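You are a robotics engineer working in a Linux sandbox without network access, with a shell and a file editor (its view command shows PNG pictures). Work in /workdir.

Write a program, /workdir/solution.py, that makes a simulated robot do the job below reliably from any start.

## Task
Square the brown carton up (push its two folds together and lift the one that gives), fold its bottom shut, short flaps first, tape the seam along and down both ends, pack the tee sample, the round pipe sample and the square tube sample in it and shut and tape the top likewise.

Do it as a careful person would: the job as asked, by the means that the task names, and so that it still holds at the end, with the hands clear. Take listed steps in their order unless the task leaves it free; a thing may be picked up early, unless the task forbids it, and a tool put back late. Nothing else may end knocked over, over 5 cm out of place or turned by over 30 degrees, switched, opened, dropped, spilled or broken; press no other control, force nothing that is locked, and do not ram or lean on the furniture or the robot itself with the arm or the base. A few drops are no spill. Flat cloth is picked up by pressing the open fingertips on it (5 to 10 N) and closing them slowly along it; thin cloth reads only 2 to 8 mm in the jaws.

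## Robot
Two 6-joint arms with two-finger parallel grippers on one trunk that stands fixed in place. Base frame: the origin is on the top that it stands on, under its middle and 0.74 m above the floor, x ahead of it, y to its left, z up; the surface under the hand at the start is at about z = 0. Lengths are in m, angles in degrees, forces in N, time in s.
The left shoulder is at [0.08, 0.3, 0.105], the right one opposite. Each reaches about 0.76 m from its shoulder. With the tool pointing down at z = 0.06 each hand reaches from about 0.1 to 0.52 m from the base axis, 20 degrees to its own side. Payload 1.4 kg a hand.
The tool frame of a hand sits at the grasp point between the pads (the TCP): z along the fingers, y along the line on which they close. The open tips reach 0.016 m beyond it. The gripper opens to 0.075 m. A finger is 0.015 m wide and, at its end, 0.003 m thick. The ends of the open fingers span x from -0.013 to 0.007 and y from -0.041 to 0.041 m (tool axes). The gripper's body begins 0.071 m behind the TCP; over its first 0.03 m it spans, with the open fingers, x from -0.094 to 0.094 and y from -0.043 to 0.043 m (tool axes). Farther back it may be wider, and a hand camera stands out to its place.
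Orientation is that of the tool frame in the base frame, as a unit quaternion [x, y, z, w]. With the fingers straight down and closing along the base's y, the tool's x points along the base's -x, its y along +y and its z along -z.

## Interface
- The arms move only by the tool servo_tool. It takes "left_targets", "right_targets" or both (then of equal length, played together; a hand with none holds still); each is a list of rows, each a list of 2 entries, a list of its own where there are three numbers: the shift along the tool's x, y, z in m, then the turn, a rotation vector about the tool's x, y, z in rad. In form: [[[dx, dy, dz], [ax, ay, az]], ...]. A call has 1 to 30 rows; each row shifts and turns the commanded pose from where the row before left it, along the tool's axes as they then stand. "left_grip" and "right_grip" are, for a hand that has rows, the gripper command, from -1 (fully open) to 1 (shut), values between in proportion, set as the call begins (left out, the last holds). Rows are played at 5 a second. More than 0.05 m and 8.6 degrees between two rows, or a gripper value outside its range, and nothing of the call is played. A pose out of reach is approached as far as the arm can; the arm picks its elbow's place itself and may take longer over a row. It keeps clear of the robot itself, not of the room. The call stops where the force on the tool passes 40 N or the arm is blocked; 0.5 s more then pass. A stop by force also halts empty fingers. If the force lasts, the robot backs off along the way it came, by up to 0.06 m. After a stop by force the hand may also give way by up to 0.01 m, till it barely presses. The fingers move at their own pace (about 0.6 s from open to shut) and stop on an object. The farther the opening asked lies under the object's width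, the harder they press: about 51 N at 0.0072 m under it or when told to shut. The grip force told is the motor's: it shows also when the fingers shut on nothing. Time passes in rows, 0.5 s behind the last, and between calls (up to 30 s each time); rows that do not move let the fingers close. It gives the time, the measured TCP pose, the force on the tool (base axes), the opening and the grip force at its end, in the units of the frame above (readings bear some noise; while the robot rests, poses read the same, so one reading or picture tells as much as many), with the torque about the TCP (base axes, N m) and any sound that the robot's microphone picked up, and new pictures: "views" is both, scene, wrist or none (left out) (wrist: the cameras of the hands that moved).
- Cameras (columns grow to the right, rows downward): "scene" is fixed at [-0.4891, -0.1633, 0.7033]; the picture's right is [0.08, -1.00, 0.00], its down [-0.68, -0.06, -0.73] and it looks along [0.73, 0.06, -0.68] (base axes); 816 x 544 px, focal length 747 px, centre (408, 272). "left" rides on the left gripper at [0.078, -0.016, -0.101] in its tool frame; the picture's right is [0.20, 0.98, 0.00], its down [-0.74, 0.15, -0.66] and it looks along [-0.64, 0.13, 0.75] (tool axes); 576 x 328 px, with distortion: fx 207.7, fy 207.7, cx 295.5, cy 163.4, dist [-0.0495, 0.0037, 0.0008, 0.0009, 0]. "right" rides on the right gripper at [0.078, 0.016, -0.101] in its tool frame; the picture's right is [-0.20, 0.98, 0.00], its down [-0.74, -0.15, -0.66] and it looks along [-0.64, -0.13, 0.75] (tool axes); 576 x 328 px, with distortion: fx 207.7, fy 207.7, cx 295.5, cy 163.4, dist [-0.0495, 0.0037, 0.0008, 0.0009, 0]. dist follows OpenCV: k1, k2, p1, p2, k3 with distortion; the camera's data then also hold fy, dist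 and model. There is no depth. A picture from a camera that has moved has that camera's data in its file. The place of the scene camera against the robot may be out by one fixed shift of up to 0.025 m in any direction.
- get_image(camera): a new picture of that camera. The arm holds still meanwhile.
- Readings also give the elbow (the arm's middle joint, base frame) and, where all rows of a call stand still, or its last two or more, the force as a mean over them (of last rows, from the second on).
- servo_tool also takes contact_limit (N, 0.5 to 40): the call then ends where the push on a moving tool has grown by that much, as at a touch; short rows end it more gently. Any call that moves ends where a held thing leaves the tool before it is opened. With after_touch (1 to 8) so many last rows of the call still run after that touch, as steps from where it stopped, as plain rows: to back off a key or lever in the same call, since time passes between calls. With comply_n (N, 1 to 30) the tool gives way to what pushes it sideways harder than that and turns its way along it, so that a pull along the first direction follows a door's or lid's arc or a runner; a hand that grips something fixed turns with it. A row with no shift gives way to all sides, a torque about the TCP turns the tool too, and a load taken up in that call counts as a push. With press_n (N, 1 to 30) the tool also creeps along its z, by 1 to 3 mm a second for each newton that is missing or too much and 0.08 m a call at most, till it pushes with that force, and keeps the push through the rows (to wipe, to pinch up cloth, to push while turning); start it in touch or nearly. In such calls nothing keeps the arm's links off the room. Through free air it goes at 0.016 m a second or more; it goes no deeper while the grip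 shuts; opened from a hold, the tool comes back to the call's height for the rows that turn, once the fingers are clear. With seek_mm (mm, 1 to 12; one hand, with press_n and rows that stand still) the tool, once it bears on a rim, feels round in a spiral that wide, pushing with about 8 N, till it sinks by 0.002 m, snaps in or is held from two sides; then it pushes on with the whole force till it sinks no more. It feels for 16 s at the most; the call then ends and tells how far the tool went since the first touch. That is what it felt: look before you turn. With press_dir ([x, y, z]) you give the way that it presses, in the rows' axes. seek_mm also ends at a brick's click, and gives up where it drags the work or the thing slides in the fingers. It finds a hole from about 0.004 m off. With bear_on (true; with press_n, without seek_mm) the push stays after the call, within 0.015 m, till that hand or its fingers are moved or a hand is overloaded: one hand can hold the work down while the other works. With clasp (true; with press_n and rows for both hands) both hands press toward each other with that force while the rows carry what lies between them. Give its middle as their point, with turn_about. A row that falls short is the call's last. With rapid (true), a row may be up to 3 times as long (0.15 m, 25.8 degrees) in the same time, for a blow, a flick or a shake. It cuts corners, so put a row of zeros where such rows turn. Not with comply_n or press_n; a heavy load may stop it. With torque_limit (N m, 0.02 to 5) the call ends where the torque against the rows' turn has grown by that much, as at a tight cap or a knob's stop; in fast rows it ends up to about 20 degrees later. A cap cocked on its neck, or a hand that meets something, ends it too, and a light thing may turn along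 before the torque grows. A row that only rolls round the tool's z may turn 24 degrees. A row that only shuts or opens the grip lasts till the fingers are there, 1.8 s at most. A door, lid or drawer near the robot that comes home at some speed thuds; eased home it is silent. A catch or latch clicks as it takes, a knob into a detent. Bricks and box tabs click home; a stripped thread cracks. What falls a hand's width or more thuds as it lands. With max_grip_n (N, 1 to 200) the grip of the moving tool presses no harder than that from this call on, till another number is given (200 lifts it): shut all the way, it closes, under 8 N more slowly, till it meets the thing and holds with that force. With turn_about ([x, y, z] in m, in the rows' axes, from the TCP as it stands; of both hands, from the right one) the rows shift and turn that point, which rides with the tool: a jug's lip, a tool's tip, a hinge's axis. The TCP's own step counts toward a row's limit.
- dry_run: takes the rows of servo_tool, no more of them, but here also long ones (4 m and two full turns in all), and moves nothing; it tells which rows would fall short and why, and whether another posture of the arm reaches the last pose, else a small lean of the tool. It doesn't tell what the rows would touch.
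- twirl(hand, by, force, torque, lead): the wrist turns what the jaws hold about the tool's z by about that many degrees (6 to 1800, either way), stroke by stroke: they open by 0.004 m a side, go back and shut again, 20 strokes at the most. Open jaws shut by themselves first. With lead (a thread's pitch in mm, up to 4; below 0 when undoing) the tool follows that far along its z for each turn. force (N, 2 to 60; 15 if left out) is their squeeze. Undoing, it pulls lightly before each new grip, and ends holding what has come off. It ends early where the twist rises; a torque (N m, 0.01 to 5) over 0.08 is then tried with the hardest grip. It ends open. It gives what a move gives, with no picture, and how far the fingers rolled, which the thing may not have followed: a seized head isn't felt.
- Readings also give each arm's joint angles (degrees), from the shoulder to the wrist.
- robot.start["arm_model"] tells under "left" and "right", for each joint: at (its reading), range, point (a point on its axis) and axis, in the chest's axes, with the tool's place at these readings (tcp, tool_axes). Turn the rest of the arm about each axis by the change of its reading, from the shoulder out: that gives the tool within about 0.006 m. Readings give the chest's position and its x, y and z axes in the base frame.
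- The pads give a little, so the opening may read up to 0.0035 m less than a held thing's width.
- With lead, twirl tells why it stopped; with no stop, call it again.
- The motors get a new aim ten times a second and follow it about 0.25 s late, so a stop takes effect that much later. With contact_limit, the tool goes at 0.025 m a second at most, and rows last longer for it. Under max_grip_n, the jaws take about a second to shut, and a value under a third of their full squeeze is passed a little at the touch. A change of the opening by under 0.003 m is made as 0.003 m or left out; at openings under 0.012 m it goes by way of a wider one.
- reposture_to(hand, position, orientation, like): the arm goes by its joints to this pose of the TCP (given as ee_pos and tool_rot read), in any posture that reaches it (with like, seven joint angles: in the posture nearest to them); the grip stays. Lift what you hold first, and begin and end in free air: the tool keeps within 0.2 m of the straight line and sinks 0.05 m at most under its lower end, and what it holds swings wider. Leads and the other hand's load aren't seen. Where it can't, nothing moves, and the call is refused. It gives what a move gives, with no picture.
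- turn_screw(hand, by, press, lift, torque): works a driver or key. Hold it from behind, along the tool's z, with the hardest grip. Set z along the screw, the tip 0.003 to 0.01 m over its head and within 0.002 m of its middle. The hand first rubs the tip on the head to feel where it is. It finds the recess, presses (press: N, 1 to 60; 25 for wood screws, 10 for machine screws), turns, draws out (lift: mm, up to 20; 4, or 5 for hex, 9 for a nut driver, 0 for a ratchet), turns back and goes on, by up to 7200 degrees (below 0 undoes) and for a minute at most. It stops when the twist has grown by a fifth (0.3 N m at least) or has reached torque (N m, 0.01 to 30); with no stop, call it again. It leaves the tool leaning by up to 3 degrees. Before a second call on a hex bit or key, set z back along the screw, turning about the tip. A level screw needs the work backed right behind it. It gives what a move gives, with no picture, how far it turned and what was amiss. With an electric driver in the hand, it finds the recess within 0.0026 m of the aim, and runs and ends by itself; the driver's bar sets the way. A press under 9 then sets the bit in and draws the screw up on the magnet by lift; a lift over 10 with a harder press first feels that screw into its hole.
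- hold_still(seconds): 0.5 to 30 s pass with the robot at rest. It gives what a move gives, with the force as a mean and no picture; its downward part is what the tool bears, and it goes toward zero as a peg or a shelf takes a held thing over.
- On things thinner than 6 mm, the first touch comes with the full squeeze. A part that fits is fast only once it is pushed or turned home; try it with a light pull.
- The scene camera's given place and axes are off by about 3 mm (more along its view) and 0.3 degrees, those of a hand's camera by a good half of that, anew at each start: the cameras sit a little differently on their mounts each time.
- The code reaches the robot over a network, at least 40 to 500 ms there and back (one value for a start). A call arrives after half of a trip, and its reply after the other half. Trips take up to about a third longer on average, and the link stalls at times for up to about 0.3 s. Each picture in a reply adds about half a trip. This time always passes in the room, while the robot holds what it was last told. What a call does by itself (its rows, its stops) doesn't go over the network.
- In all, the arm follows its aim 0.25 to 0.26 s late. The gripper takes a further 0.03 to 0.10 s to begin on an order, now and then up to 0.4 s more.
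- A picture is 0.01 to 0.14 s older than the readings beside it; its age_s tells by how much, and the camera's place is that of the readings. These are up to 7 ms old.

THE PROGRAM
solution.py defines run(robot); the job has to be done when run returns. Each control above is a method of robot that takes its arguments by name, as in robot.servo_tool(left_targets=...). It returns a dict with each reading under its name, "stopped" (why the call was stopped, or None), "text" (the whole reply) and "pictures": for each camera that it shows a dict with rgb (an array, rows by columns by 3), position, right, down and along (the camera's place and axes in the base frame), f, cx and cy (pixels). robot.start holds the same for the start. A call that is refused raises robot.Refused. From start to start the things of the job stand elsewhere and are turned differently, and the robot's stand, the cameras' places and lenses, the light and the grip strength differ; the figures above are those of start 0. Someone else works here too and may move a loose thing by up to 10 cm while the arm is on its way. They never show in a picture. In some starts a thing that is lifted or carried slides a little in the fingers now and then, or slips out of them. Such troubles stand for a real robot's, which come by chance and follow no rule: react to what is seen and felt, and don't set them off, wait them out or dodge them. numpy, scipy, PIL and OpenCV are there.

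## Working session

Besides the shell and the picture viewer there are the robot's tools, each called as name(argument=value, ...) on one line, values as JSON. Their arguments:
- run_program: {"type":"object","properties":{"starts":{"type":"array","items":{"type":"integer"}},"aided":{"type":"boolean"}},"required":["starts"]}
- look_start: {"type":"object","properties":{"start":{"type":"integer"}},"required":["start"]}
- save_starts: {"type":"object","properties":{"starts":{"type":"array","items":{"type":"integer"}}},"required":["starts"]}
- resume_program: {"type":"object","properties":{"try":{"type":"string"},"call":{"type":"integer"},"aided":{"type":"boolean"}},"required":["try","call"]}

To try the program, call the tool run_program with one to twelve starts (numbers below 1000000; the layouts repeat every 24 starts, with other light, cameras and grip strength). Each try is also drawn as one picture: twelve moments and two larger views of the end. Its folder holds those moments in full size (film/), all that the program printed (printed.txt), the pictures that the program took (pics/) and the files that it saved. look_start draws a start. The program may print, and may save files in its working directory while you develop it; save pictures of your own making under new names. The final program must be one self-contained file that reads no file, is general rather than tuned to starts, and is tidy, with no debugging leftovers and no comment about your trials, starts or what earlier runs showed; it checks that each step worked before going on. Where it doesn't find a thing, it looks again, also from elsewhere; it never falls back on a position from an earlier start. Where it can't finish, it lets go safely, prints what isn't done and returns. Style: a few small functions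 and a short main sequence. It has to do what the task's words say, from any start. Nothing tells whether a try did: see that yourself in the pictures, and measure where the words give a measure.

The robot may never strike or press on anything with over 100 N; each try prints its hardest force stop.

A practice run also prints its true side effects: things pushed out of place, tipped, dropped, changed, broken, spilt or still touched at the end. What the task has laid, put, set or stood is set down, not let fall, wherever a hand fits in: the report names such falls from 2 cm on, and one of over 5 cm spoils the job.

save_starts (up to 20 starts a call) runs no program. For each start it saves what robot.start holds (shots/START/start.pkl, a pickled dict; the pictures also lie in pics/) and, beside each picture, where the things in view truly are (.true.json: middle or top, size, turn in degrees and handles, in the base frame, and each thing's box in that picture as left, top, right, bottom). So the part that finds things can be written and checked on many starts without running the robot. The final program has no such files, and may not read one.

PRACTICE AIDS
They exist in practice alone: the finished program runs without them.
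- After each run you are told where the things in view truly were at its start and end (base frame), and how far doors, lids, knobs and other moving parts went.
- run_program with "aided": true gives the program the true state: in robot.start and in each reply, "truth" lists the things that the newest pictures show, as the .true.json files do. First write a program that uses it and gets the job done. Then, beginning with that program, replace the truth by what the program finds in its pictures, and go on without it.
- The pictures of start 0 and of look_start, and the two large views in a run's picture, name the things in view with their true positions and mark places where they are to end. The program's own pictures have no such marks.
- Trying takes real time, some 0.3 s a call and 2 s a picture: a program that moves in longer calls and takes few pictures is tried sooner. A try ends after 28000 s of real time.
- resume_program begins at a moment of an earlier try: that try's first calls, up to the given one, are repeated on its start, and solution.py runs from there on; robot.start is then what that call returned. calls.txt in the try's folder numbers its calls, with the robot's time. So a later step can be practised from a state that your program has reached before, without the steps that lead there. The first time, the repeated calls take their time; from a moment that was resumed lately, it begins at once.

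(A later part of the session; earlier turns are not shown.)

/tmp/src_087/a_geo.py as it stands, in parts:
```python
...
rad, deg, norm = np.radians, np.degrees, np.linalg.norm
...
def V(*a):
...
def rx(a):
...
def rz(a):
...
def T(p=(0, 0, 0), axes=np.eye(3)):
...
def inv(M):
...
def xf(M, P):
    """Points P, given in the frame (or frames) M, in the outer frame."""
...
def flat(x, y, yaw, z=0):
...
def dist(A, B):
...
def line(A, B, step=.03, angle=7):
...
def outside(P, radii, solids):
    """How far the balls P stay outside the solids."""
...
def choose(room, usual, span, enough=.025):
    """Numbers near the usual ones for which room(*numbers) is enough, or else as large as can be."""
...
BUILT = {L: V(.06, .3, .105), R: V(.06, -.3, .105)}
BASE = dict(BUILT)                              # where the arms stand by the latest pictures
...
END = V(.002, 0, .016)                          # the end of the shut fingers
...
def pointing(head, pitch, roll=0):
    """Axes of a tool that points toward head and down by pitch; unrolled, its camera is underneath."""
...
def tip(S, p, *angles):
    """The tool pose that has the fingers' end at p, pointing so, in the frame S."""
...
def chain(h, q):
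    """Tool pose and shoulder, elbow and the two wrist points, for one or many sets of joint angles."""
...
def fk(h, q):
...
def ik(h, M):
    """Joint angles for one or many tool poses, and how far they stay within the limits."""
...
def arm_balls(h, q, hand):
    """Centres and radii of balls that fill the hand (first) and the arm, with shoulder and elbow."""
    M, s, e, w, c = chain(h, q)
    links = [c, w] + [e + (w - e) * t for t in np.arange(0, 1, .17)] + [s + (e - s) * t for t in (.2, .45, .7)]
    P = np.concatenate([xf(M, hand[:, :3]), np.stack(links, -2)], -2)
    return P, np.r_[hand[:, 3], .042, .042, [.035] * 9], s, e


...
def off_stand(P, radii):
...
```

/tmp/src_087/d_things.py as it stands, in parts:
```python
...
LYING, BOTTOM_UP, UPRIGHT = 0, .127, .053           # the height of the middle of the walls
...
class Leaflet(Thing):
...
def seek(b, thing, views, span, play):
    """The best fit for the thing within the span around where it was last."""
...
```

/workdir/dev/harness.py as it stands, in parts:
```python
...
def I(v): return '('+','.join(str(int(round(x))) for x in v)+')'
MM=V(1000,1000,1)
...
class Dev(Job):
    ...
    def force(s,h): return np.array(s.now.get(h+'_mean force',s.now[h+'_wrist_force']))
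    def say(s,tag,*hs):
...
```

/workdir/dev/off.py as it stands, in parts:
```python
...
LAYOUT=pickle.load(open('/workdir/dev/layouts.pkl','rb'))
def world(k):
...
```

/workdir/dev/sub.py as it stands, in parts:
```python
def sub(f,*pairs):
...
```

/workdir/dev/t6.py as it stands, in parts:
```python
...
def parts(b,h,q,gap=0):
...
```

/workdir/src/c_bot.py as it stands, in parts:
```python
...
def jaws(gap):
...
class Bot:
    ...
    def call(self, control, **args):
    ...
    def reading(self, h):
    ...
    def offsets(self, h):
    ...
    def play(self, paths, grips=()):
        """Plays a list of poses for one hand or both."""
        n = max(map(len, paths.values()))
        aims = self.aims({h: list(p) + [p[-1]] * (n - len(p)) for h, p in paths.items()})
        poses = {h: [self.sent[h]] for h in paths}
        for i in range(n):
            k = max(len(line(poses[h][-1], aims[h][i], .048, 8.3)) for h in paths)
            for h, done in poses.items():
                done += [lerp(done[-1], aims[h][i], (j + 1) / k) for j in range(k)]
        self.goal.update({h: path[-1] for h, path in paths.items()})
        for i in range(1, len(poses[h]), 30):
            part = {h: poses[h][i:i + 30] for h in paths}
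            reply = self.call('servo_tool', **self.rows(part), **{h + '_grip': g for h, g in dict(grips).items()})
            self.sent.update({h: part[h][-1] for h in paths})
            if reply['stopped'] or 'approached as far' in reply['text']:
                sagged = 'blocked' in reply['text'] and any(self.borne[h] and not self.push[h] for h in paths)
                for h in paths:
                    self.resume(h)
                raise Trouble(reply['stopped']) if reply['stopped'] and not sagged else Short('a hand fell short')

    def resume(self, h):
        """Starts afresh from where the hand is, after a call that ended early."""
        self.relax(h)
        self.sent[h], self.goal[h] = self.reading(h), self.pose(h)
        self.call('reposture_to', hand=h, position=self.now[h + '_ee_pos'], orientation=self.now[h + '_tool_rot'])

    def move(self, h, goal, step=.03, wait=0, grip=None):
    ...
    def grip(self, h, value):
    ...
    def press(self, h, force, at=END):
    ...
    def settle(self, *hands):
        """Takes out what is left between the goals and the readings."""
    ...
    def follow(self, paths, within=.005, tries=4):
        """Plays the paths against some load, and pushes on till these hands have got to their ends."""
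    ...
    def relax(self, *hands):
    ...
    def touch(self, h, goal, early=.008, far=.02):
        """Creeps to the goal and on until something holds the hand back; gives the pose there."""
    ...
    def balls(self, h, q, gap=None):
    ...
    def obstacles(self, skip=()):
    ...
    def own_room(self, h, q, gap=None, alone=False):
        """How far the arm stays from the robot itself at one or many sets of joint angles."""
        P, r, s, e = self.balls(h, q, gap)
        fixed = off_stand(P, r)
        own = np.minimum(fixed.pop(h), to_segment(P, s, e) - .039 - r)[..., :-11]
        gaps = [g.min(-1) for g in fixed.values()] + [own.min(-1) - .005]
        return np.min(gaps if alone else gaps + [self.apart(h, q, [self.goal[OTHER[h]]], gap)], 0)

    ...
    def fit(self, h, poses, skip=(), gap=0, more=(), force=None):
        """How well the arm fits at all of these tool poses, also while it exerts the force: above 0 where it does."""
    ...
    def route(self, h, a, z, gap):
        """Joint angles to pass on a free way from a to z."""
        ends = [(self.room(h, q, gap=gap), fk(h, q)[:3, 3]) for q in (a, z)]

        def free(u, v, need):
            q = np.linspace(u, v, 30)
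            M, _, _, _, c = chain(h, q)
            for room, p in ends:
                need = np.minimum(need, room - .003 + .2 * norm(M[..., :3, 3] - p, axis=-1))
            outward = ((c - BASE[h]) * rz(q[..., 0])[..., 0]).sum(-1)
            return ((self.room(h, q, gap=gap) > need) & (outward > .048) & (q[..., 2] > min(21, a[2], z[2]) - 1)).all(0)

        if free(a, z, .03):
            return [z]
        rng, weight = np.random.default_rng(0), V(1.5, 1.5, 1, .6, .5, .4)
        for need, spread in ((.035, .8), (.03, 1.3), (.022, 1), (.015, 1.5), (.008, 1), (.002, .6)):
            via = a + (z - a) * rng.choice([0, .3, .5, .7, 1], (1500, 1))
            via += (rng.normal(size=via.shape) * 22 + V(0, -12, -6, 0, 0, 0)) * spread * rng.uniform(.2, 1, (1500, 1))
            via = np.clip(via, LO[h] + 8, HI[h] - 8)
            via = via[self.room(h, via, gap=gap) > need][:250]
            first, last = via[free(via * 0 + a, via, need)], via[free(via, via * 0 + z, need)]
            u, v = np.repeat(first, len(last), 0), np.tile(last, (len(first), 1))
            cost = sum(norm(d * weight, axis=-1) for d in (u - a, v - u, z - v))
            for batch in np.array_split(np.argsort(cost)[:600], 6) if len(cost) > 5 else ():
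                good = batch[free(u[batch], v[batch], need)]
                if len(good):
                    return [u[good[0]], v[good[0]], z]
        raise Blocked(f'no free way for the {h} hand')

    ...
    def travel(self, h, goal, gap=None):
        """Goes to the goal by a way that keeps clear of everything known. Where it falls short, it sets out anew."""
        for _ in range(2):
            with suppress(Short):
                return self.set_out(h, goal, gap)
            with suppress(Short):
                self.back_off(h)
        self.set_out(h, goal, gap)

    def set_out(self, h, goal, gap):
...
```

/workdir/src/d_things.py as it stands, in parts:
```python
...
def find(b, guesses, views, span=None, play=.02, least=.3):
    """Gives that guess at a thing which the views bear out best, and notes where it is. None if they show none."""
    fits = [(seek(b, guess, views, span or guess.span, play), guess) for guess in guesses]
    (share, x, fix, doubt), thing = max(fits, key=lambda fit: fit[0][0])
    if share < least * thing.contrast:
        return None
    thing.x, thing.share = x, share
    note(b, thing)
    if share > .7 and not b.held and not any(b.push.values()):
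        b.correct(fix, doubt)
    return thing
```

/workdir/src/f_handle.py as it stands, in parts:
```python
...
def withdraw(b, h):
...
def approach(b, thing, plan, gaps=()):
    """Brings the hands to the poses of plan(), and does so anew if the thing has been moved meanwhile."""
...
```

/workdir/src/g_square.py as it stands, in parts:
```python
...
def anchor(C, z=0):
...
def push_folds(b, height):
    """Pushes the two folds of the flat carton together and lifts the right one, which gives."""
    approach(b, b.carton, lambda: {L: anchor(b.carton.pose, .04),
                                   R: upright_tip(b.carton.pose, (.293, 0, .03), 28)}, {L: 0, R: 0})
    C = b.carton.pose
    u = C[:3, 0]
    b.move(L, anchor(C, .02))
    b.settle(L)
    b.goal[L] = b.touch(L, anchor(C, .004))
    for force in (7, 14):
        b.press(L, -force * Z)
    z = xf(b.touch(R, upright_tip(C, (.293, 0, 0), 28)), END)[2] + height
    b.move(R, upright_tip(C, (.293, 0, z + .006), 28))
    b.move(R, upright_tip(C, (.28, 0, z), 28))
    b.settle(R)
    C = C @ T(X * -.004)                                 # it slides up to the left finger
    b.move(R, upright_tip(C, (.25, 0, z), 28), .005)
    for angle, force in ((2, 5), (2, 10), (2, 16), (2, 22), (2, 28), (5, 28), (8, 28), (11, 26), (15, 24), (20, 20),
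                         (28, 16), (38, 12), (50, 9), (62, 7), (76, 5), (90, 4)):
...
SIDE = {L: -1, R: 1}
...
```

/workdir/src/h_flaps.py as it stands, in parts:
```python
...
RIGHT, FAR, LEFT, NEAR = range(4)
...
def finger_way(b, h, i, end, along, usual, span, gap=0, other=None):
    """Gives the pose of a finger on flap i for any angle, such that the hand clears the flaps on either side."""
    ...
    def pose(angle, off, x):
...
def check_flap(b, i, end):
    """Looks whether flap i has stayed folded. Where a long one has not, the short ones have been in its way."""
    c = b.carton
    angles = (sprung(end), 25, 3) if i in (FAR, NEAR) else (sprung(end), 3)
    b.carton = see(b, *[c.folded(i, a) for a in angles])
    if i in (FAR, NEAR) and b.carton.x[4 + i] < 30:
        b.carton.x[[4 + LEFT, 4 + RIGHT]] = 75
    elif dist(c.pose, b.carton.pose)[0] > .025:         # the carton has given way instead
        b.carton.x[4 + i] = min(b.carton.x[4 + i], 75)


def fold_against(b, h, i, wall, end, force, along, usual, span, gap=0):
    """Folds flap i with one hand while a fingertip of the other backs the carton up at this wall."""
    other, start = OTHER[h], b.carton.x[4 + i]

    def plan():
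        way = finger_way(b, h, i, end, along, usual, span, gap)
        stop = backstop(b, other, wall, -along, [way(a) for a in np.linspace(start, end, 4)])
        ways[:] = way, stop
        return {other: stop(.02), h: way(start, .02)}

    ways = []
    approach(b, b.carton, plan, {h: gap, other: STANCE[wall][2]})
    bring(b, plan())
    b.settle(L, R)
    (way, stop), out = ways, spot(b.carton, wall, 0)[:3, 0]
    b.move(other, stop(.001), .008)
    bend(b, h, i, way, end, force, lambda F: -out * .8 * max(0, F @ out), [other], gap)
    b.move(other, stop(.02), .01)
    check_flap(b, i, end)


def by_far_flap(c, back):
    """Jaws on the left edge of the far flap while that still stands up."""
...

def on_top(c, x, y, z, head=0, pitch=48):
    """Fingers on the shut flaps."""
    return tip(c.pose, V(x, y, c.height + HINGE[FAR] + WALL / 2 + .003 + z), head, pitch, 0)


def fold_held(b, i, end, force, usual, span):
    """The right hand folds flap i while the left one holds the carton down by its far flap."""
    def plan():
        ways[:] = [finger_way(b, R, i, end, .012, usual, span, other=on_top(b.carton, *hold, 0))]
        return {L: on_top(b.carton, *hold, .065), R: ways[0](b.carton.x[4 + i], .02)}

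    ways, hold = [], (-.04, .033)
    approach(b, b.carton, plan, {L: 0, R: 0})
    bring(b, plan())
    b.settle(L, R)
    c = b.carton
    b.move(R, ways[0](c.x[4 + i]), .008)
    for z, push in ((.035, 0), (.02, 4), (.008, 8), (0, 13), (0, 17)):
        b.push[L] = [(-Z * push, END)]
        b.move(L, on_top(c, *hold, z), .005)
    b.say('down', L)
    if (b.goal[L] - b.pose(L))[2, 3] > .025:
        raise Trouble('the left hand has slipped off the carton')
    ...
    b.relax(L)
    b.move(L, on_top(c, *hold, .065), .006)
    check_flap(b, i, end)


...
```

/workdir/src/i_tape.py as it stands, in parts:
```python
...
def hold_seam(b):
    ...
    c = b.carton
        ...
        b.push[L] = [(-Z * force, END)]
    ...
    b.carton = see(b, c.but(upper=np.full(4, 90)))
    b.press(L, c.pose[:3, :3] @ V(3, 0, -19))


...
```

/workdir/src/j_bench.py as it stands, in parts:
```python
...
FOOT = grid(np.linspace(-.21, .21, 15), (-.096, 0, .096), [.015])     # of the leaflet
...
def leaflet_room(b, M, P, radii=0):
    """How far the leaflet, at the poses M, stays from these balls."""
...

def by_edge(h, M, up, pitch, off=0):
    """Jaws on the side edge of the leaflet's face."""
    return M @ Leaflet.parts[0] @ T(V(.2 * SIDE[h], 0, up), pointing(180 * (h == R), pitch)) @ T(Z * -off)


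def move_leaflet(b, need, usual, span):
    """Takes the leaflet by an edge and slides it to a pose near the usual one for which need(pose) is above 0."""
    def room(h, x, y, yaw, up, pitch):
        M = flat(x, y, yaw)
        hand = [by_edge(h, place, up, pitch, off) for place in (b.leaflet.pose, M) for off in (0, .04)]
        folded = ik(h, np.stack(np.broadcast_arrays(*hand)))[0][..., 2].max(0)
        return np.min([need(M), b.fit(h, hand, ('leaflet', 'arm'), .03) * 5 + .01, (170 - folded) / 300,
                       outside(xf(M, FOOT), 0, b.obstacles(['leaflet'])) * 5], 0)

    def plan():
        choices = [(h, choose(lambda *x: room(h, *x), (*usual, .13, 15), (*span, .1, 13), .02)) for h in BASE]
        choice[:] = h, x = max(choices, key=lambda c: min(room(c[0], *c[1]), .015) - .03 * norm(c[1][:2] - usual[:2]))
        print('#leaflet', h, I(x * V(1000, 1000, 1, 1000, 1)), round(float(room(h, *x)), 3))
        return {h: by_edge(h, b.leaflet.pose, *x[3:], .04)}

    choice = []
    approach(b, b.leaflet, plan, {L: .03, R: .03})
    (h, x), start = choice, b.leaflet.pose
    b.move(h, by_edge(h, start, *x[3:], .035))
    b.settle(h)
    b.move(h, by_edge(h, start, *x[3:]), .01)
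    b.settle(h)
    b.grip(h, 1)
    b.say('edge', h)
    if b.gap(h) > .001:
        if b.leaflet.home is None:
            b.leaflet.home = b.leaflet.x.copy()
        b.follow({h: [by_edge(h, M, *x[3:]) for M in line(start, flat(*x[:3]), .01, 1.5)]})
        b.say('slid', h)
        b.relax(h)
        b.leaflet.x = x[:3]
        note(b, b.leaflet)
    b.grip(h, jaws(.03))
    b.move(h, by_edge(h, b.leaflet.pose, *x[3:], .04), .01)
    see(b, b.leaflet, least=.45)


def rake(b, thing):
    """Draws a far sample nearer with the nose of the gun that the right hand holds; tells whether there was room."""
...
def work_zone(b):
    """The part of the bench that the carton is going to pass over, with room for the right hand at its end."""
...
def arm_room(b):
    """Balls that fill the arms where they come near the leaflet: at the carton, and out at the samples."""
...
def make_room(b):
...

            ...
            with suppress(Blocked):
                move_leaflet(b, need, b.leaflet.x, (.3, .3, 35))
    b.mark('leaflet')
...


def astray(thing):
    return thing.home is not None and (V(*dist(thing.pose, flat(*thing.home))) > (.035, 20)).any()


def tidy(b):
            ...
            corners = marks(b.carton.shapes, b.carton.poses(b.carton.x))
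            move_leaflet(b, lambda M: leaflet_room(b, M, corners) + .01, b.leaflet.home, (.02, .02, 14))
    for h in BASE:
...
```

```bash
cd /workdir && cp -r src /tmp/src_088 && cat dev/sub.py && cat > dev/q7.py <<'E'
exec(open('/workdir/dev/off.py').read())
for k in (10,11,22):
    print(k,{n:I(v*MM) for n,v in LAYOUT[k].items()})
    b=world(k);arms,zone=arm_room(b),work_zone(b)
    def need(M): return np.minimum(leaflet_room(b, M, *arms), outside(xf(M, FOOT), 0, zone) + .006)
    print(need(b.leaflet.pose),leaflet_room(b,b.leaflet.pose,*arms))
    for ty in (0,10,20,30):
        f=lambda x,y,a: np.minimum(need(flat(x,y,a)),outside(xf(flat(x,y,a), FOOT), 0, b.obstacles(['leaflet'])) * 5)
        x=choose(f,b.leaflet.x+(0,0,ty),(.3,.3,.1),.005);print(ty,I((x-b.leaflet.x)*MM),f(*x))
E
python3 dev/q7.py; ls shots | head -30; ls shots/22 shots/22/pics; sed -n '/^#17[0-3]\|#16[0-9]/p' runs/088_start14/printed.txt | cut -c1-200; grep -B4 -A8 "tube sample was missed" runs/088_start14/printed.txt | cut -c1-160
```

```text
def sub(f,*pairs):
    f='/workdir/'+f;s=open(f).read()
    for a,b in zip(pairs[::2],pairs[1::2]):
        assert a in s,(f,a[:60]);s=s.replace(a,b)
    open(f,'w').write(s)
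10 {'tee sample': '(463,-565,131)', 'round pipe sample': '(307,-202,-15)', 'square tube sample': '(308,-670,-78)', 'tape gun': '(144,-523,5)', 'insulating tape': '(305,-780,-96)', 'leaflet': '(473,-237,-94)', 'carton': '(205,-9,-107)'}
-0.08773252554661834 0.018160184868148847
0 (74,297,0) 0.005172910082954058
10 (64,278,10) 0.005929412024057607
20 (35,273,20) 0.005820824428137189
30 (7,259,30) 0.0052560284127834925
11 {'tee sample': '(324,-660,19)', 'round pipe sample': '(287,-393,117)', 'square tube sample': '(521,-652,120)', 'tape gun': '(144,-523,5)', 'insulating tape': '(305,-780,-96)', 'leaflet': '(479,-259,-97)', 'carton': '(167,-27,-120)'}
-0.08594591336042673 0.041851551058842744
0 (63,300,0) -0.01441061391283197
10 (73,297,10) 0.008120337830611057
20 (38,298,20) 0.00555976063975005
30 (7,290,30) 0.0051456181932482085
22 {'tee sample': '(478,-554,84)', 'round pipe sample': '(296,-379,-35)', 'square tube sample': '(408,-726,46)', 'leaflet': '(480,-94,-106)', 'tape gun': '(144,-523,5)', 'carton': '(169,-23,-86)'}
-0.11195290006152453 0.053819447818845664
0 (18,228,0) 0.007117370959743014
10 (61,169,10) 0.006581325231293062
20 (65,131,20) 0.005302387377422663
30 (32,137,30) 0.006994917735556045
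0
1
10
11
12
13
14
15
16
17
18
19
2
20
22
23
24
25
26
27
28
29
3
30
31
32
33
34
35
36
shots/22:
pics
start.pkl

shots/22/pics:
000_left.json
000_left.png
000_left.true.json
000_right.json
000_right.png
000_right.true.json
000_scene.json
000_scene.png
000_scene.true.json
#163 find square tube sample 3v 0.64 (609,-383,71)  err (2,-1)(0)
#172 grip |r p(609,-408,43) e(5,-10,21) a(-4,-2,0) F(-2,1,14) g0 W2.0 C(157,-226,6)(-43,0,0)
#157 find tee sample 5v 0.69 (771,-284,-3)  err (3,-5)(0)
#163 find square tube sample 3v 0.64 (609,-383,71)  err (2,-1)(0)
#grasp square tube sample (-17,28,133,-11) 0.004
#172 grip |r p(609,-408,43) e(5,-10,21) a(-4,-2,0) F(-2,1,14) g0 W2.0 C(157,-226,6)(-43,0,0)
TROUBLE #172 the square tube sample was missed ['make_room:2219', 'draw_near:2137', 'bring_closer:2162']
#179 find carton 3v 0.62 (104,-177,-42,2,0,1,0,0) g1 err (2,-2)(1,0)
== leaflet @182 t343 W2.0 C(157,-227,6)(-43,0,0)
#187 find square tube sample 3v 0.75 (593,-397,73)  err (2,-1)(0)
#191 find square tube sample 3v 0.67 (593,-397,73)  err (2,-1)(0)
#grasp square tube sample (7,28,129,0) 0.011
#200 grip |r p(595,-390,19) e(0,0,-3) a(0,0,0) F(12,3,0) g30 W2.0 C(157,-226,6)(-43,0,0)
#spot square tube sample (546,-342,109) 0.006
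#213 set |r p(540,-335,17) e(-1,0,1) a(0,0,0) F(11,3,-1) g30 W2.0 C(157,-226,6)(-43,0,0)
```

```bash
cd /workdir && cat > dev/x1.py <<'E'
def job(b):
    def st(tag):
        print(tag,*[f"|{h[0]} lag{I((b.sent[h]-b.reading(h))[:3,3]*1000)} {dist(b.sent[h],b.reading(h))[0]*1000:.0f} p{I(b.reading(h)[:3,3]*1000)} F{I(b.force(h))} {norm(b.force(h)):.0f}" for h in BASE],b.now['stopped'])
    M=tip(T(),(.2,.33,.03),-10,50,0)
    b.travel(L,M,0);b.goal[L]=b.touch(L,tip(T(),(.2,.33,0),-10,50,0));b.press(L,-12*Z);st('pressed')
    b.call('reposture_to',hand=R,position=b.now['right_ee_pos'],orientation=b.now['right_tool_rot']);b.sent[R]=b.reading(R);st('reposture R')
    b.call('hold_still',seconds=1);st('still')
    b.call('servo_tool',left_targets=[[[0,0,0],[0,0,0]]]*2);st('left zero rows')
    r=b.call('servo_tool',right_targets=[[[0,0,-.045],[0,0,0]]]*6);st('right up');print(r['text'][:300])
    b.call('servo_tool',left_targets=[[[0,0,0],[0,0,0]]]*2);st('left zero rows')
    for f in range(14,36,2):
        b.push[L]=[(-f*Z,END)]
        try: b.move(L,b.goal[L],wait=1);st(f)
        except Trouble as e: print(f,e);st('after');break
E
./mk.sh dev/x1.py
```

```text
(no output)
```

run_program(starts=[4], aided=true)

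```text
start 4: the program ran to its end; ended at 4 s after 6 calls; force stops 0; side effects: none; picture: runs/089_start4/film.png
truly, at the start (base frame, m): brown carton middle [0.103, -0.145, 0.002], turned -45.0 degrees; tee sample middle [0.677, -0.174, 0.018], turned 154.0 degrees; brown carton inside top [0.071, -0.176, 0.079], turned -45.0 degrees; round pipe sample middle [0.319, -0.12, 0.019], turned -164.0 degrees; square tube sample middle [0.663, -0.305, 0.015], turned -29.0 degrees; red tape gun middle [0.401, -0.41, 0.029], turned 50.0 degrees; brown carton back top flap middle [0.271, -0.188, 0.011], turned to 0.0 degrees (shut 90.0, open 0.0); brown carton back wall middle [0.209, -0.251, 0.011], turned to 178.0 degrees (shut 90.0, open 0.0); brown carton back bottom flap middle [0.146, -0.314, 0.011], turned to 0.0 degrees (shut 90.0, open 0.0); leaflet middle [0.403, 0.041, 0.133], turned -44.0 degrees; brown carton front top flap middle [0.165, -0.082, 0.002], turned to 0.0 degrees (shut 90.0, open 0.0); brown carton left top flap middle [0.138, -0.06, 0.008], turned to 0.0 degrees (shut 90.0, open 0.0); insulating tape middle [0.697, -0.477, 0.01], turned -51.0 degrees; brown carton left wall middle [0.078, -0.12, 0.008], turned to 2.0 degrees (shut 90.0, open 0.0); brown carton front bottom flap middle [0.04, -0.208, 0.002], turned to 0.0 degrees (shut 90.0, open 0.0); brown carton left bottom flap middle [0.018, -0.18, 0.008], turned to 0.0 degrees (shut 90.0, open 0.0)
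truly, at the end (base frame, m): brown carton middle [0.103, -0.145, 0.002], turned -45.0 degrees; tee sample middle [0.677, -0.174, 0.018], turned 154.0 degrees; brown carton inside top [0.071, -0.176, 0.079], turned -45.0 degrees; round pipe sample middle [0.319, -0.12, 0.019], turned -164.0 degrees; square tube sample middle [0.663, -0.305, 0.015], turned -29.0 degrees; red tape gun middle [0.401, -0.41, 0.029], turned 50.0 degrees; brown carton back top flap middle [0.271, -0.188, 0.011], turned to 0.0 degrees (shut 90.0, open 0.0); brown carton back wall middle [0.209, -0.251, 0.011], turned to 178.0 degrees (shut 90.0, open 0.0); brown carton back bottom flap middle [0.146, -0.314, 0.011], turned to 0.0 degrees (shut 90.0, open 0.0); leaflet middle [0.403, 0.041, 0.133], turned -44.0 degrees; brown carton front top flap middle [0.165, -0.082, 0.002], turned to 0.0 degrees (shut 90.0, open 0.0); brown carton left top flap middle [0.138, -0.06, 0.008], turned to 0.0 degrees (shut 90.0, open 0.0); insulating tape middle [0.697, -0.477, 0.01], turned -51.0 degrees; brown carton left wall middle [0.078, -0.12, 0.008], turned to 2.0 degrees (shut 90.0, open 0.0); brown carton front bottom flap middle [0.04, -0.208, 0.002], turned to 0.0 degrees (shut 90.0, open 0.0); brown carton left bottom flap middle [0.018, -0.18, 0.008], turned to 0.0 degrees (shut 90.0, open 0.0)
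truly, parts that move: brown carton back top flap turns from 90 (shut) to 0 (open) degrees: 0 at the start, 0 to 0 on the way, 0 at the end; brown carton back wall turns from 90 (shut) to 0 (open) degrees: 178 at the start, 178 to 178 on the way, 178 at the end; brown carton back bottom flap turns from 90 (shut) to 0 (open) degrees: 0 at the start, 0 to 0 on the way, 0 at the end; brown carton front top flap turns from 90 (shut) to 0 (open) degrees: 0 at the start, 0 to 0 on the way, 0 at the end; brown carton left top flap turns from 90 (shut) to 0 (open) degrees: 0 at the start, 0 to 0 on the way, 0 at the end; brown carton left wall turns from 90 (shut) to 0 (open) degrees: 2 at the start, 2 to 2 on the way, 2 at the end; brown carton front bottom flap turns from 90 (shut) to 0 (open) degrees: 0 at the start, 0 to 0 on the way, 0 at the end; brown carton left bottom flap turns from 90 (shut) to 0 (open) degrees: 0 at the start, 0 to 0 on the way, 0 at the end
```

```bash
cd /workdir && cat runs/089_start4/printed.txt | cut -c1-400
```

```text
! room #1 left -0.055
   dry left hand would fall short: row 6, 7, 8, 9, 10 (row 6: the arm would meet the robot's body; short by 0.01 m and 1.0 degrees; no clear posture reaches the last pose from here; it does with the tool tur
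   dry left hand would fall short: row 6, 7, 8, 9, 10 (row 6: the arm would meet the robot's body; short by 0.009 m and 1.0 degrees; no clear posture reaches the last pose from here; it does with the tool tu
   dry left hand would fall short: row 6, 7, 8, 9, 10 (row 6: the arm would meet the robot's body; short by 0.006 m and 0.0 degrees; no clear posture reaches the last pose from here; it does with the tool tu
   dry left hand would fall short: row 6, 7, 8, 9, 10 (row 6: the arm would meet the robot's body; short by 0.005 m and 0.0 degrees; no clear posture reaches the last pose from here; it does with the tool tu
   dry left hand would fall short: row 6, 7, 8, 9, 10 (row 6: the arm would meet the robot's body; short by 0.003 m and 0.0 degrees; no clear posture reaches the last pose from here; it does with the tool tu
TROUBLE the arms would meet the robot ['job:2492', 'travel:784', 'set_out:804', 'play:2421', 'play:619']
== end @6 t2 W2.0 C(156,-198,6)(-45,0,0)

                                                                                                                                                                                                                                                                                                                                                                                                                
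```

```bash
cd /workdir && sed -i 's/(.2,.33,.03),-10,50,0/(.47,.3,.03),0,45,0/; s/(.2,.33,0),-10,50,0/(.47,.3,0),0,45,0/' dev/x1.py && ./mk.sh dev/x1.py
```

```text
(no output)
```

run_program(starts=[10], aided=true)

```text
start 10: the program ran to its end; ended at 23 s after 17 calls; force stops 0; side effects: none; picture: runs/090_start10/film.png
truly, at the start (base frame, m): brown carton middle [0.205, -0.009, 0.002], turned -107.0 degrees; tee sample middle [0.463, -0.565, 0.018], turned 131.0 degrees; brown carton inside top [0.162, 0.004, 0.079], turned -107.0 degrees; round pipe sample middle [0.307, -0.202, 0.019], turned -15.0 degrees; square tube sample middle [0.308, -0.67, 0.015], turned -78.0 degrees; red tape gun middle [0.144, -0.523, 0.029], turned 5.0 degrees; insulating tape middle [0.305, -0.78, 0.01], turned -96.0 degrees; brown carton left top flap middle [0.296, 0.0, 0.008], turned to 0.0 degrees (shut 90.0, open 0.0); brown carton left wall middle [0.215, 0.025, 0.008], turned to 2.0 degrees (shut 90.0, open 0.0); brown carton right top flap middle [0.233, -0.211, 0.004], turned to -0.0 degrees (shut 90.0, open 0.0); brown carton front top flap middle [0.29, -0.035, 0.002], turned to 0.0 degrees (shut 90.0, open 0.0); brown carton right wall middle [0.151, -0.186, 0.004], turned to 2.0 degrees (shut 90.0, open 0.0); brown carton left bottom flap middle [0.134, 0.049, 0.008], turned to 0.0 degrees (shut 90.0, open 0.0); brown carton back top flap middle [0.246, -0.178, 0.011], turned to 0.0 degrees (shut 90.0, open 0.0); brown carton back wall middle [0.161, -0.153, 0.011], turned to 178.0 degrees (shut 90.0, open 0.0); brown carton front bottom flap middle [0.12, 0.017, 0.002], turned to 0.0 degrees (shut 90.0, open 0.0)
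truly, at the end (base frame, m): brown carton middle [0.205, -0.009, 0.002], turned -107.0 degrees; tee sample middle [0.463, -0.565, 0.018], turned 131.0 degrees; brown carton inside top [0.162, 0.004, 0.079], turned -107.0 degrees; round pipe sample middle [0.307, -0.202, 0.019], turned -15.0 degrees; square tube sample middle [0.308, -0.67, 0.015], turned -78.0 degrees; red tape gun middle [0.144, -0.523, 0.029], turned 5.0 degrees; insulating tape middle [0.305, -0.78, 0.01], turned -96.0 degrees; brown carton left top flap middle [0.296, 0.0, 0.008], turned to 0.0 degrees (shut 90.0, open 0.0); brown carton left wall middle [0.215, 0.025, 0.008], turned to 2.0 degrees (shut 90.0, open 0.0); brown carton front top flap middle [0.29, -0.035, 0.002], turned to 0.0 degrees (shut 90.0, open 0.0); brown carton right top flap middle [0.233, -0.211, 0.004], turned to -0.0 degrees (shut 90.0, open 0.0); brown carton right wall middle [0.151, -0.186, 0.004], turned to 2.0 degrees (shut 90.0, open 0.0); brown carton back top flap middle [0.246, -0.178, 0.011], turned to 0.0 degrees (shut 90.0, open 0.0); brown carton left bottom flap middle [0.134, 0.049, 0.008], turned to 0.0 degrees (shut 90.0, open 0.0); brown carton back wall middle [0.161, -0.153, 0.011], turned to 178.0 degrees (shut 90.0, open 0.0); leaflet middle [0.473, -0.237, 0.133], turned -94.0 degrees
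truly, parts that move: brown carton left top flap turns from 90 (shut) to 0 (open) degrees: 0 at the start, 0 to 0 on the way, 0 at the end; brown carton left wall turns from 90 (shut) to 0 (open) degrees: 2 at the start, 2 to 2 on the way, 2 at the end; brown carton right top flap turns from 90 (shut) to 0 (open) degrees: -0 at the start, -0 to -0 on the way, -0 at the end; brown carton front top flap turns from 90 (shut) to 0 (open) degrees: 0 at the start, 0 to 0 on the way, 0 at the end; brown carton right wall turns from 90 (shut) to 0 (open) degrees: 2 at the start, 2 to 2 on the way, 2 at the end; brown carton left bottom flap turns from 90 (shut) to 0 (open) degrees: 0 at the start, 0 to 0 on the way, 0 at the end; brown carton back top flap turns from 90 (shut) to 0 (open) degrees: 0 at the start, 0 to 0 on the way, 0 at the end; brown carton back wall turns from 90 (shut) to 0 (open) degrees: 178 at the start, 178 to 178 on the way, 178 at the end
```

```bash
cd /workdir && cat runs/090_start10/printed.txt | cut -c1-300
```

```text
pressed |l lag(-67,4,-61) 91 p(457,302,13) F(-1,-1,16) 16 |r lag(0,0,0) 0 p(161,-543,124) F(0,0,0) 0 None
reposture R |l lag(-67,4,-61) 91 p(457,302,13) F(-3,-1,16) 17 |r lag(0,0,0) 0 p(161,-543,124) F(1,-1,0) 1 None
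still |l lag(-67,4,-61) 91 p(457,302,13) F(-2,-1,16) 16 |r lag(0,0,0) 0 p(161,-543,124) F(0,0,0) 0 None
left zero rows |l lag(-67,4,-61) 91 p(457,302,13) F(-2,-1,16) 16 |r lag(0,0,0) 0 p(161,-543,124) F(0,0,0) 0 None
   >>#11 ['right hand out of reach, approached as far as the arm can: row 2 (row 2: joint 4 at its end (1 is at the shoulder); short by 0.032 m and 0.0 degrees)']
right up |l lag(-67,4,-61) 91 p(457,302,13) F(-2,-1,16) 16 |r lag(-2,1,-58) 58 p(162,-544,182) F(-4,5,-2) 6 None
time: 15.6
left_ee_pos: [0.457, 0.3022, 0.0127]
left_tool_rot: [0.001, 0.926, 0.007, 0.378]
left_wrist_force: [-1.6, -1.4, 15.7]
left_moment: [-0.04, -0.04, 0.03]
left_finger_gap: 0.0
left_gripper_force: 40.7
left_joint angles: [0.0, 8.4, 0.0, 132.2, -5.0, 90.7, -0.4]
left_elbow: [0.1182, 0.3, 0.366
left zero rows |l lag(-67,4,-61) 91 p(457,302,13) F(-3,-1,16) 17 |r lag(0,-2,-58) 58 p(160,-541,182) F(-3,5,-4) 7 None
14 |l lag(-79,4,-67) 103 p(456,302,12) F(-1,-2,19) 19 |r lag(0,-2,-58) 58 p(160,-541,182) F(-3,4,-3) 6 None
16 |l lag(-90,4,-71) 114 p(455,303,9) F(-2,-2,19) 19 |r lag(0,-2,-58) 58 p(160,-541,182) F(-3,4,-3) 6 None
18 |l lag(-100,4,-74) 124 p(453,303,6) F(-2,-1,20) 20 |r lag(0,-2,-58) 58 p(160,-541,182) F(-2,4,-4) 6 None
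   >>#16 ['stopped in row 2 (left hand): the arm was blocked (hand on something outside); the commanded pose is now the measured one']
20 stopped in row 2 (left hand): the arm was blocked (hand on something outside); the commanded pose is now the measured one
after |l lag(-1,0,-1) 2 p(460,301,16) F(1,0,1) 2 |r lag(0,-2,-58) 59 p(161,-542,182) F(0,1,0) 1 None
== end @17 t23 W2.0 C(183,-81,6)(-107,0,0)

                                                                                                                                                                                                                                                                                                            
```

```bash
cd /workdir && cat > /tmp/e1.py <<'E'
exec(open('/workdir/dev/sub.py').read())
sub('src/c_bot.py',
"""                for h in paths:
                    self.resume(h)
""","""                for h in BASE if reply['stopped'] else paths:
                    self.resume(h, reply)
""",
'''    def resume(self, h):
        """Starts afresh from where the hand is, after a call that ended early."""
        self.relax(h)
''','''    def resume(self, h, reply):
        """Starts afresh from where the hand was when a call ended early. A stop halts both hands."""
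        self.now = reply
        self.relax(h)
''',
'''        """How far the arm stays from the robot itself at one or many sets of joint angles."""
        P, r, s, e = self.balls(h, q, gap)
        fixed = off_stand(P, r)
''','''        """How far the arm stays from the robot itself, both truly and by the robot's own reckoning."""
        P, r, s, e = self.balls(h, q, gap)
        read = self.balls(h, q - self.offsets(h), gap)[0] + BUILT[h] - BASE[h]
        fixed = {**off_stand(P, r), 'read': np.minimum(*map(off_stand(read, r).get, ('foot', 'pole')))}
''',
"""        ends = [(self.room(h, q, gap=gap), fk(h, q)[:3, 3]) for q in (a, z)]

        def free(u, v, need):
            q = np.linspace(u, v, 30)
            M, _, _, _, c = chain(h, q)
            for room, p in ends:
                need = np.minimum(need, room - .003 + .2 * norm(M[..., :3, 3] - p, axis=-1))
            outward = ((c - BASE[h]) * rz(q[..., 0])[..., 0]).sum(-1)
            return ((self.room(h, q, gap=gap) > need) & (outward > .048) & (q[..., 2] > min(21, a[2], z[2]) - 1)).all(0)
""","""        ends = [(self.room(h, q, gap=gap), q[2], fk(h, q)[:3, 3]) for q in (a, z)]

        def free(u, v, need, bent=40):
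            q = np.linspace(u, v, 30)
            M, _, _, _, c = chain(h, q)
            for room, elbow, p in ends:
                away = norm(M[..., :3, 3] - p, axis=-1)
                need, bent = np.minimum(need, room - .003 + .2 * away), np.minimum(bent, elbow - 2 + 50 * away)
            outward = ((c - BASE[h]) * rz(q[..., 0])[..., 0]).sum(-1)
            return ((self.room(h, q, gap=gap) > need) & (outward > .048) & (q[..., 2] > bent)).all(0)
""",
"""                return self.set_out(h, goal, gap)
            with suppress(Short):
""","""                return self.set_out(h, goal, gap)
            if self.borne[h] and (V(*dist(self.goal[h], goal)) < (.025, 8)).all():      # there, but sagging
                return
            with suppress(Short):
""")
sub('src/a_geo.py',
"[s + (e - s) * t for t in (.2, .45, .7)]","[s + (e - s) * t for t in (.3, .58, .85)]",
"np.r_[hand[:, 3], .042, .042, [.035] * 9]","np.r_[hand[:, 3], .042, .042, .058, .046, [.035] * 4, .038, .046, .056]")
sub('src/d_things.py',
'''    """Gives that guess at a thing which the views bear out best, and notes where it is. None if they show none."""
    fits = [(seek(b, guess, views, span or guess.span, play), guess) for guess in guesses]
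    (share, x, fix, doubt), thing = max(fits, key=lambda fit: fit[0][0])
''','''    """Gives that guess at a thing which the views bear out best, in doubt the first, and notes where it is."""
    fits = [(seek(b, guess, views, span or guess.span, play), guess) for guess in guesses]
    (share, x, fix, doubt), thing = max(fits, key=lambda fit: fit[0][0] + .015 * (fit[1] is guesses[0]))
''')
sub('src/h_flaps.py',
"""    b.move(other, stop(.02), .01)
    check_flap(b, i, end)
""","""    b.move(other, stop(.02), .01)
    if h == L and i == LEFT:                             # the hand hides that flap
        withdraw(b, L)
    check_flap(b, i, end)
""",
"""    def plan():
        ways[:] = [finger_way(b, R, i, end, .012, usual, span, other=on_top(b.carton, *hold, 0))]
        return {L: on_top(b.carton, *hold, .065), R: ways[0](b.carton.x[4 + i], .02)}

    ways, hold = [], (-.04, .033)
""","""    def holding(z):
        return on_top(b.carton, -.04, .033, z, 0, 48 - 170 * z)

    def plan():
        ways[:] = [finger_way(b, R, i, end, .012, usual, span, other=holding(0))]
        return {L: holding(.065), R: ways[0](b.carton.x[4 + i], .02)}

    ways = []
""",
"""    c = b.carton
    b.move(R, ways[0](c.x[4 + i]), .008)
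""","""    b.move(R, ways[0](b.carton.x[4 + i]), .008)
""",
"b.move(L, on_top(c, *hold, z), .005)","b.move(L, holding(z), .005)",
"b.move(L, on_top(c, *hold, .065), .006)","b.move(L, holding(.065), .006)",
"def on_top(c, x, y, z, head=0, pitch=48):","def on_top(c, x, y, z, head, pitch):")
sub('src/i_tape.py',
"""    c = b.carton
    b.move(L, on_top(c, -.04, 0, .045, 0, 42), .01)
    for z, force, gap in ((.025, 4, .06), (.01, 10, .049), (0, 15, .042), (0, 19, .042)):
        b.push[L] = [(-Z * force, END)]
""","""    c = b.carton
    b.move(L, on_top(c, -.04, 0, .045, 0, 42), .01)
    for z, ahead, down, gap in ((.025, 0, 4, .06), (.01, .5, 10, .049), (0, 2, 15, .042),
                                (0, 3, 17 if c.height == UPRIGHT else 19, .042)):
        b.push[L] = [(c.pose[:3, :3] @ V(ahead, 0, -down), END)]
""",
"""    b.press(L, c.pose[:3, :3] @ V(3, 0, -19))
""","")
sub('src/g_square.py',
"""    b.goal[L] = b.touch(L, anchor(C, .004))
    b.press(L, -7 * Z)
""","""    b.move(L, anchor(C, .02))
    b.settle(L)
    b.goal[L] = b.touch(L, anchor(C, .004))
    b.press(L, -7 * Z)
""")
sub('src/j_bench.py',
'''def by_edge(h, M, up, pitch, off=0):
    """Jaws on the side edge of the leaflet's face."""
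    return M @ Leaflet.parts[0] @ T(V(.2 * SIDE[h], 0, up), pointing(180 * (h == R), pitch)) @ T(Z * -off)
''','''def by_edge(h, M, up, pitch, off=0, aslant=0):
    """Jaws on the side edge of the leaflet's face."""
    edge = T(rx(-26.8) @ Z * V(up) + V(.2 * SIDE[h], -.0965, 0), rz(-SIDE[h] * aslant))
    return M @ edge @ T(axes=rx(-26.8) @ pointing(180 * (h == R), pitch)) @ T(Z * -off)


def swung(h, M, angle):
    """Where the leaflet gets to when its edge is drawn forward till it has turned by the angle."""
    pivot = T((-.087 * SIDE[h], -.03, 0))
    return M @ pivot @ flat(0, 0, -SIDE[h] * angle) @ inv(pivot)
''',
'''    """Takes the leaflet by an edge and slides it to a pose near the usual one for which need(pose) is above 0."""
    def room(h, x, y, yaw, up, pitch):
        M = flat(x, y, yaw)
        hand = [by_edge(h, place, up, pitch, off) for place in (b.leaflet.pose, M) for off in (0, .04)]
        folded = ik(h, np.stack(np.broadcast_arrays(*hand)))[0][..., 2].max(0)
        return np.min([need(M), b.fit(h, hand, ('leaflet', 'arm'), .03) * 5 + .01, (170 - folded) / 300,
                       outside(xf(M, FOOT), 0, b.obstacles(['leaflet'])) * 5], 0)

    def plan():
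        choices = [(h, choose(lambda *x: room(h, *x), (*usual, .13, 15), (*span, .1, 13), .02)) for h in BASE]
        choice[:] = h, x = max(choices, key=lambda c: min(room(c[0], *c[1]), .015) - .03 * norm(c[1][:2] - usual[:2]))
        print('#leaflet', h, I(x * V(1000, 1000, 1, 1000, 1)), round(float(room(h, *x)), 3))
        return {h: by_edge(h, b.leaflet.pose, *x[3:], .04)}

    choice = []
    approach(b, b.leaflet, plan, {L: .03, R: .03})
    (h, x), start = choice, b.leaflet.pose
    b.move(h, by_edge(h, start, *x[3:], .035))
    b.settle(h)
    b.move(h, by_edge(h, start, *x[3:]), .01)
    b.settle(h)
    b.grip(h, 1)
    b.say('edge', h)
    if b.gap(h) > .001:
        if b.leaflet.home is None:
            b.leaflet.home = b.leaflet.x.copy()
        b.follow({h: [by_edge(h, M, *x[3:]) for M in line(start, flat(*x[:3]), .01, 1.5)]})
''','''    """Takes the leaflet by an edge and slides it to a pose near the usual one for which need(pose) is above 0.

    Where no hand can line up with an edge, the open jaws first swing the leaflet round."""
    def room(h, swing, x, y, yaw, up, pitch):
        M, start = flat(x, y, yaw), b.leaflet.pose
        hand = [by_edge(h, place, up, pitch, off, aslant) for off in (0, .04)
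                for place, aslant in ((start, swing), (swung(h, start, swing), 0), (M, 0))]
        folded = ik(h, np.stack(np.broadcast_arrays(*hand)))[0][..., 2].max(0)
        return np.min([need(M), b.fit(h, hand, ('leaflet', 'arm'), .03) * 5 + .01, (170 - folded) / 300,
                       outside(xf(M, FOOT), 0, b.obstacles(['leaflet'])) * 5], 0)

    def best(h, swing):
        x = choose(lambda *x: room(h, swing, *x), (*usual, .13, 15), (*span, .1, 13), .02)
        return min(room(h, swing, *x), .015) - .03 * norm(x[:2] - usual[:2]) - swing / 2000, h, swing, x

    def plan():
        choices = [best(h, 0) for h in BASE]
        if max(choices)[0] < -.012:
            choices += [best(h, swing) for h in BASE for swing in (14, 26)]
        choice[:] = _, h, swing, x = max(choices)
        print('#leaflet', h, swing, I(x * V(1000, 1000, 1, 1000, 1)), round(float(room(h, swing, *x)), 3))
        return {h: by_edge(h, b.leaflet.pose, *x[3:], .04, swing)}

    choice = []
    approach(b, b.leaflet, plan, {L: .03, R: .03})
    (_, h, swing, x), start = choice, b.leaflet.pose
    if b.leaflet.home is None:
        b.leaflet.home = b.leaflet.x.copy()
    for off in (.035, 0):
        b.move(h, by_edge(h, start, *x[3:], off, swing), .01)
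        b.settle(h)
    b.play({h: [by_edge(h, swung(h, start, a), *x[3:], 0, swing - a) for a in range(swing + 1)]})
    b.grip(h, 1)
    b.say('edge', h)
    if b.gap(h) > .001:
        b.follow({h: [by_edge(h, M, *x[3:]) for M in line(swung(h, start, swing), flat(*x[:3]), .01, 1.5)]})
''',
"""    b.grip(h, jaws(.03))
    b.move(h, by_edge(h, b.leaflet.pose, *x[3:], .04), .01)
""","""    b.grip(h, jaws(.03))
    b.move(h, b.goal[h] @ T(Z * -.04), .01)
""",
"> (.035, 20)).any()","> (.035, 26)).any()",
"b.leaflet.home, (.02, .02, 14))","b.leaflet.home, (.02, .02, 23))",
"move_leaflet(b, need, b.leaflet.x, (.3, .3, 35))","move_leaflet(b, need, b.leaflet.x, (.3, .3, 40))")
E
python3 /tmp/e1.py; sed -i 's/edge = T(rx(-26.8) @ Z \* V(up) + V(.2 \* SIDE\[h\], -.0965, 0), rz(-SIDE\[h\] \* aslant))/edge = T(xf(Leaflet.parts[0], V(.2 * SIDE[h], 0, up)), rz(-SIDE[h] * aslant))/; s/T(axes=rx(-26.8) @ pointing(180/T(axes=Leaflet.parts[0, :3, :3] @ pointing(180/' src/j_bench.py; grep -n "on_top(" src/*.py | cut -c1-150; sed -n 1,80p dev/mock.py
```

```text
src/h_flaps.py:142:def on_top(c, x, y, z, head, pitch):
src/h_flaps.py:150:        return on_top(b.carton, -.04, .033, z, 0, 48 - 170 * z)
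src/i_tape.py:34:    b.move(L, on_top(c, -.04, 0, .045, 0, 42), .01)
src/i_tape.py:38:        b.play({L: line(b.goal[L], on_top(c, -.04, 0, z, 0, 45), .004)}, {L: jaws(gap)})
src/i_tape.py:47:    b.move(L, on_top(c, -.04, 0, .03, 0, 45), .01)
src/i_tape.py:48:    angles = choose(lambda *x: b.fit(L, [on_top(c, -.035, .06, z, *x) for z in (0, .03)], ('carton', 'arm')),
src/i_tape.py:51:    b.move(L, on_top(c, -.035, .06, .03, *angles), grip=1)
src/i_tape.py:53:    b.move(L, on_top(c, -.035, .06, 0, *angles), .008)
src/i_tape.py:149:                                   L: on_top(b.carton, -.045, 0, .07, 0, 36)}, {L: .071})
src/j_bench.py:183:    hands = [(L, anchor(OPENING)), (L, on_top(b.carton.but(TAPING, height=UPRIGHT), -.035, .06, 0, -42, 45))]
# kinematic stand-in: catches crashes, reach and self-collision before a real run.  mock.py START[,START..] [v]
import sys,io,contextlib,os,json;os.chdir('/tmp')
G={'__name__':'sol','MOCK':1};exec(open('/workdir/solution.py').read(),G);globals().update({k:v for k,v in G.items() if k!='__name__'})
LAYOUT=pickle.load(open('/workdir/dev/layouts.pkl','rb'))
class Mock:
    class Refused(Exception): pass
    def __init__(s,k):
        s.start=pickle.load(open(f'/workdir/shots/{k%24}/start.pkl','rb'));s.pics=s.start['pictures']
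        s.cmd={h:T(s.start[h+'_ee_pos'],Rotation.from_quat(s.start[h+'_tool_rot']).as_matrix()) for h in BASE}
        if 'STATES' in G:
            st=[pickle.loads(zlib.decompress(base64.b64decode(x))) for x in G['STATES']];st=min(st,key=lambda a:norm(a['leaflet'][2]['x'][:2]-LAYOUT[k%24]['leaflet'][:2]));s.cmd=st['sent'];s.start=dict(st['r'],pictures=s.pics)
        s.r=dict(s.start,text='',stopped=None)
    def servo_tool(s,views=None,**a):
        s.r=r=dict(s.r)
        for h in BASE:
            for d,w in a.get(h+'_targets',[]): s.cmd[h]=s.cmd[h]@T(d,rot(w))
            M=s.cmd[h];r[h+'_ee_pos']=M[:3,3];r[h+'_tool_rot']=Rotation.from_matrix(M[:3,:3]).as_quat()
            if h+'_grip' in a: r[h+'_finger_gap']=.0375*(1-a[h+'_grip'])
        r['time']+=.5+.2*max(len(a.get(h+'_targets',[])) for h in BASE);return r
    def get_image(s,camera): return {'pictures':s.pics}
_leads=Bot.leads
def leads(s,h,path):
    q,a=_leads(s,h,path);c=s.own_room(h,q+a).min()
    if c<-.012: print(f'! guard #{s.n}',h,round(c,3))
    return q,a*0
Mock.dry_run=lambda s,**a:{'text':''}
Bot.leads=leads;Bot.look=lambda s,*c:[];Bot.view=lambda s,*c:None;Dev.view=Bot.view;Dev.snap=lambda s:dict.fromkeys(('n','seen','r','goal','fix','push'))
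def touch(s,h,goal,*a,**k): s.move(h,goal);return goal
Bot.touch=touch
def find(b,ts,views,*a,**k):
    t=ts[0]
    if not hasattr(t,'share'): t.x[:3]=LAYOUT[K%24][t.name]
    t.share=1;b.solids[t.name]=t.solids(t.x);return t
G['find']=find
if os.path.exists('/workdir/dev/mock_more.py'): exec(open('/workdir/dev/mock_more.py').read())
for K in eval(sys.argv[1]+','):
    o=io.StringIO();t0=time.time()
    with contextlib.redirect_stdout(o): G['run'](Mock(K))
    print('START',K,f'{time.time()-t0:.0f}s')
    for l in o.getvalue().split('\n'):
        if l.strip() and (l[0] not in '#=' or len(sys.argv)>2): print(' ',l[:200])
```

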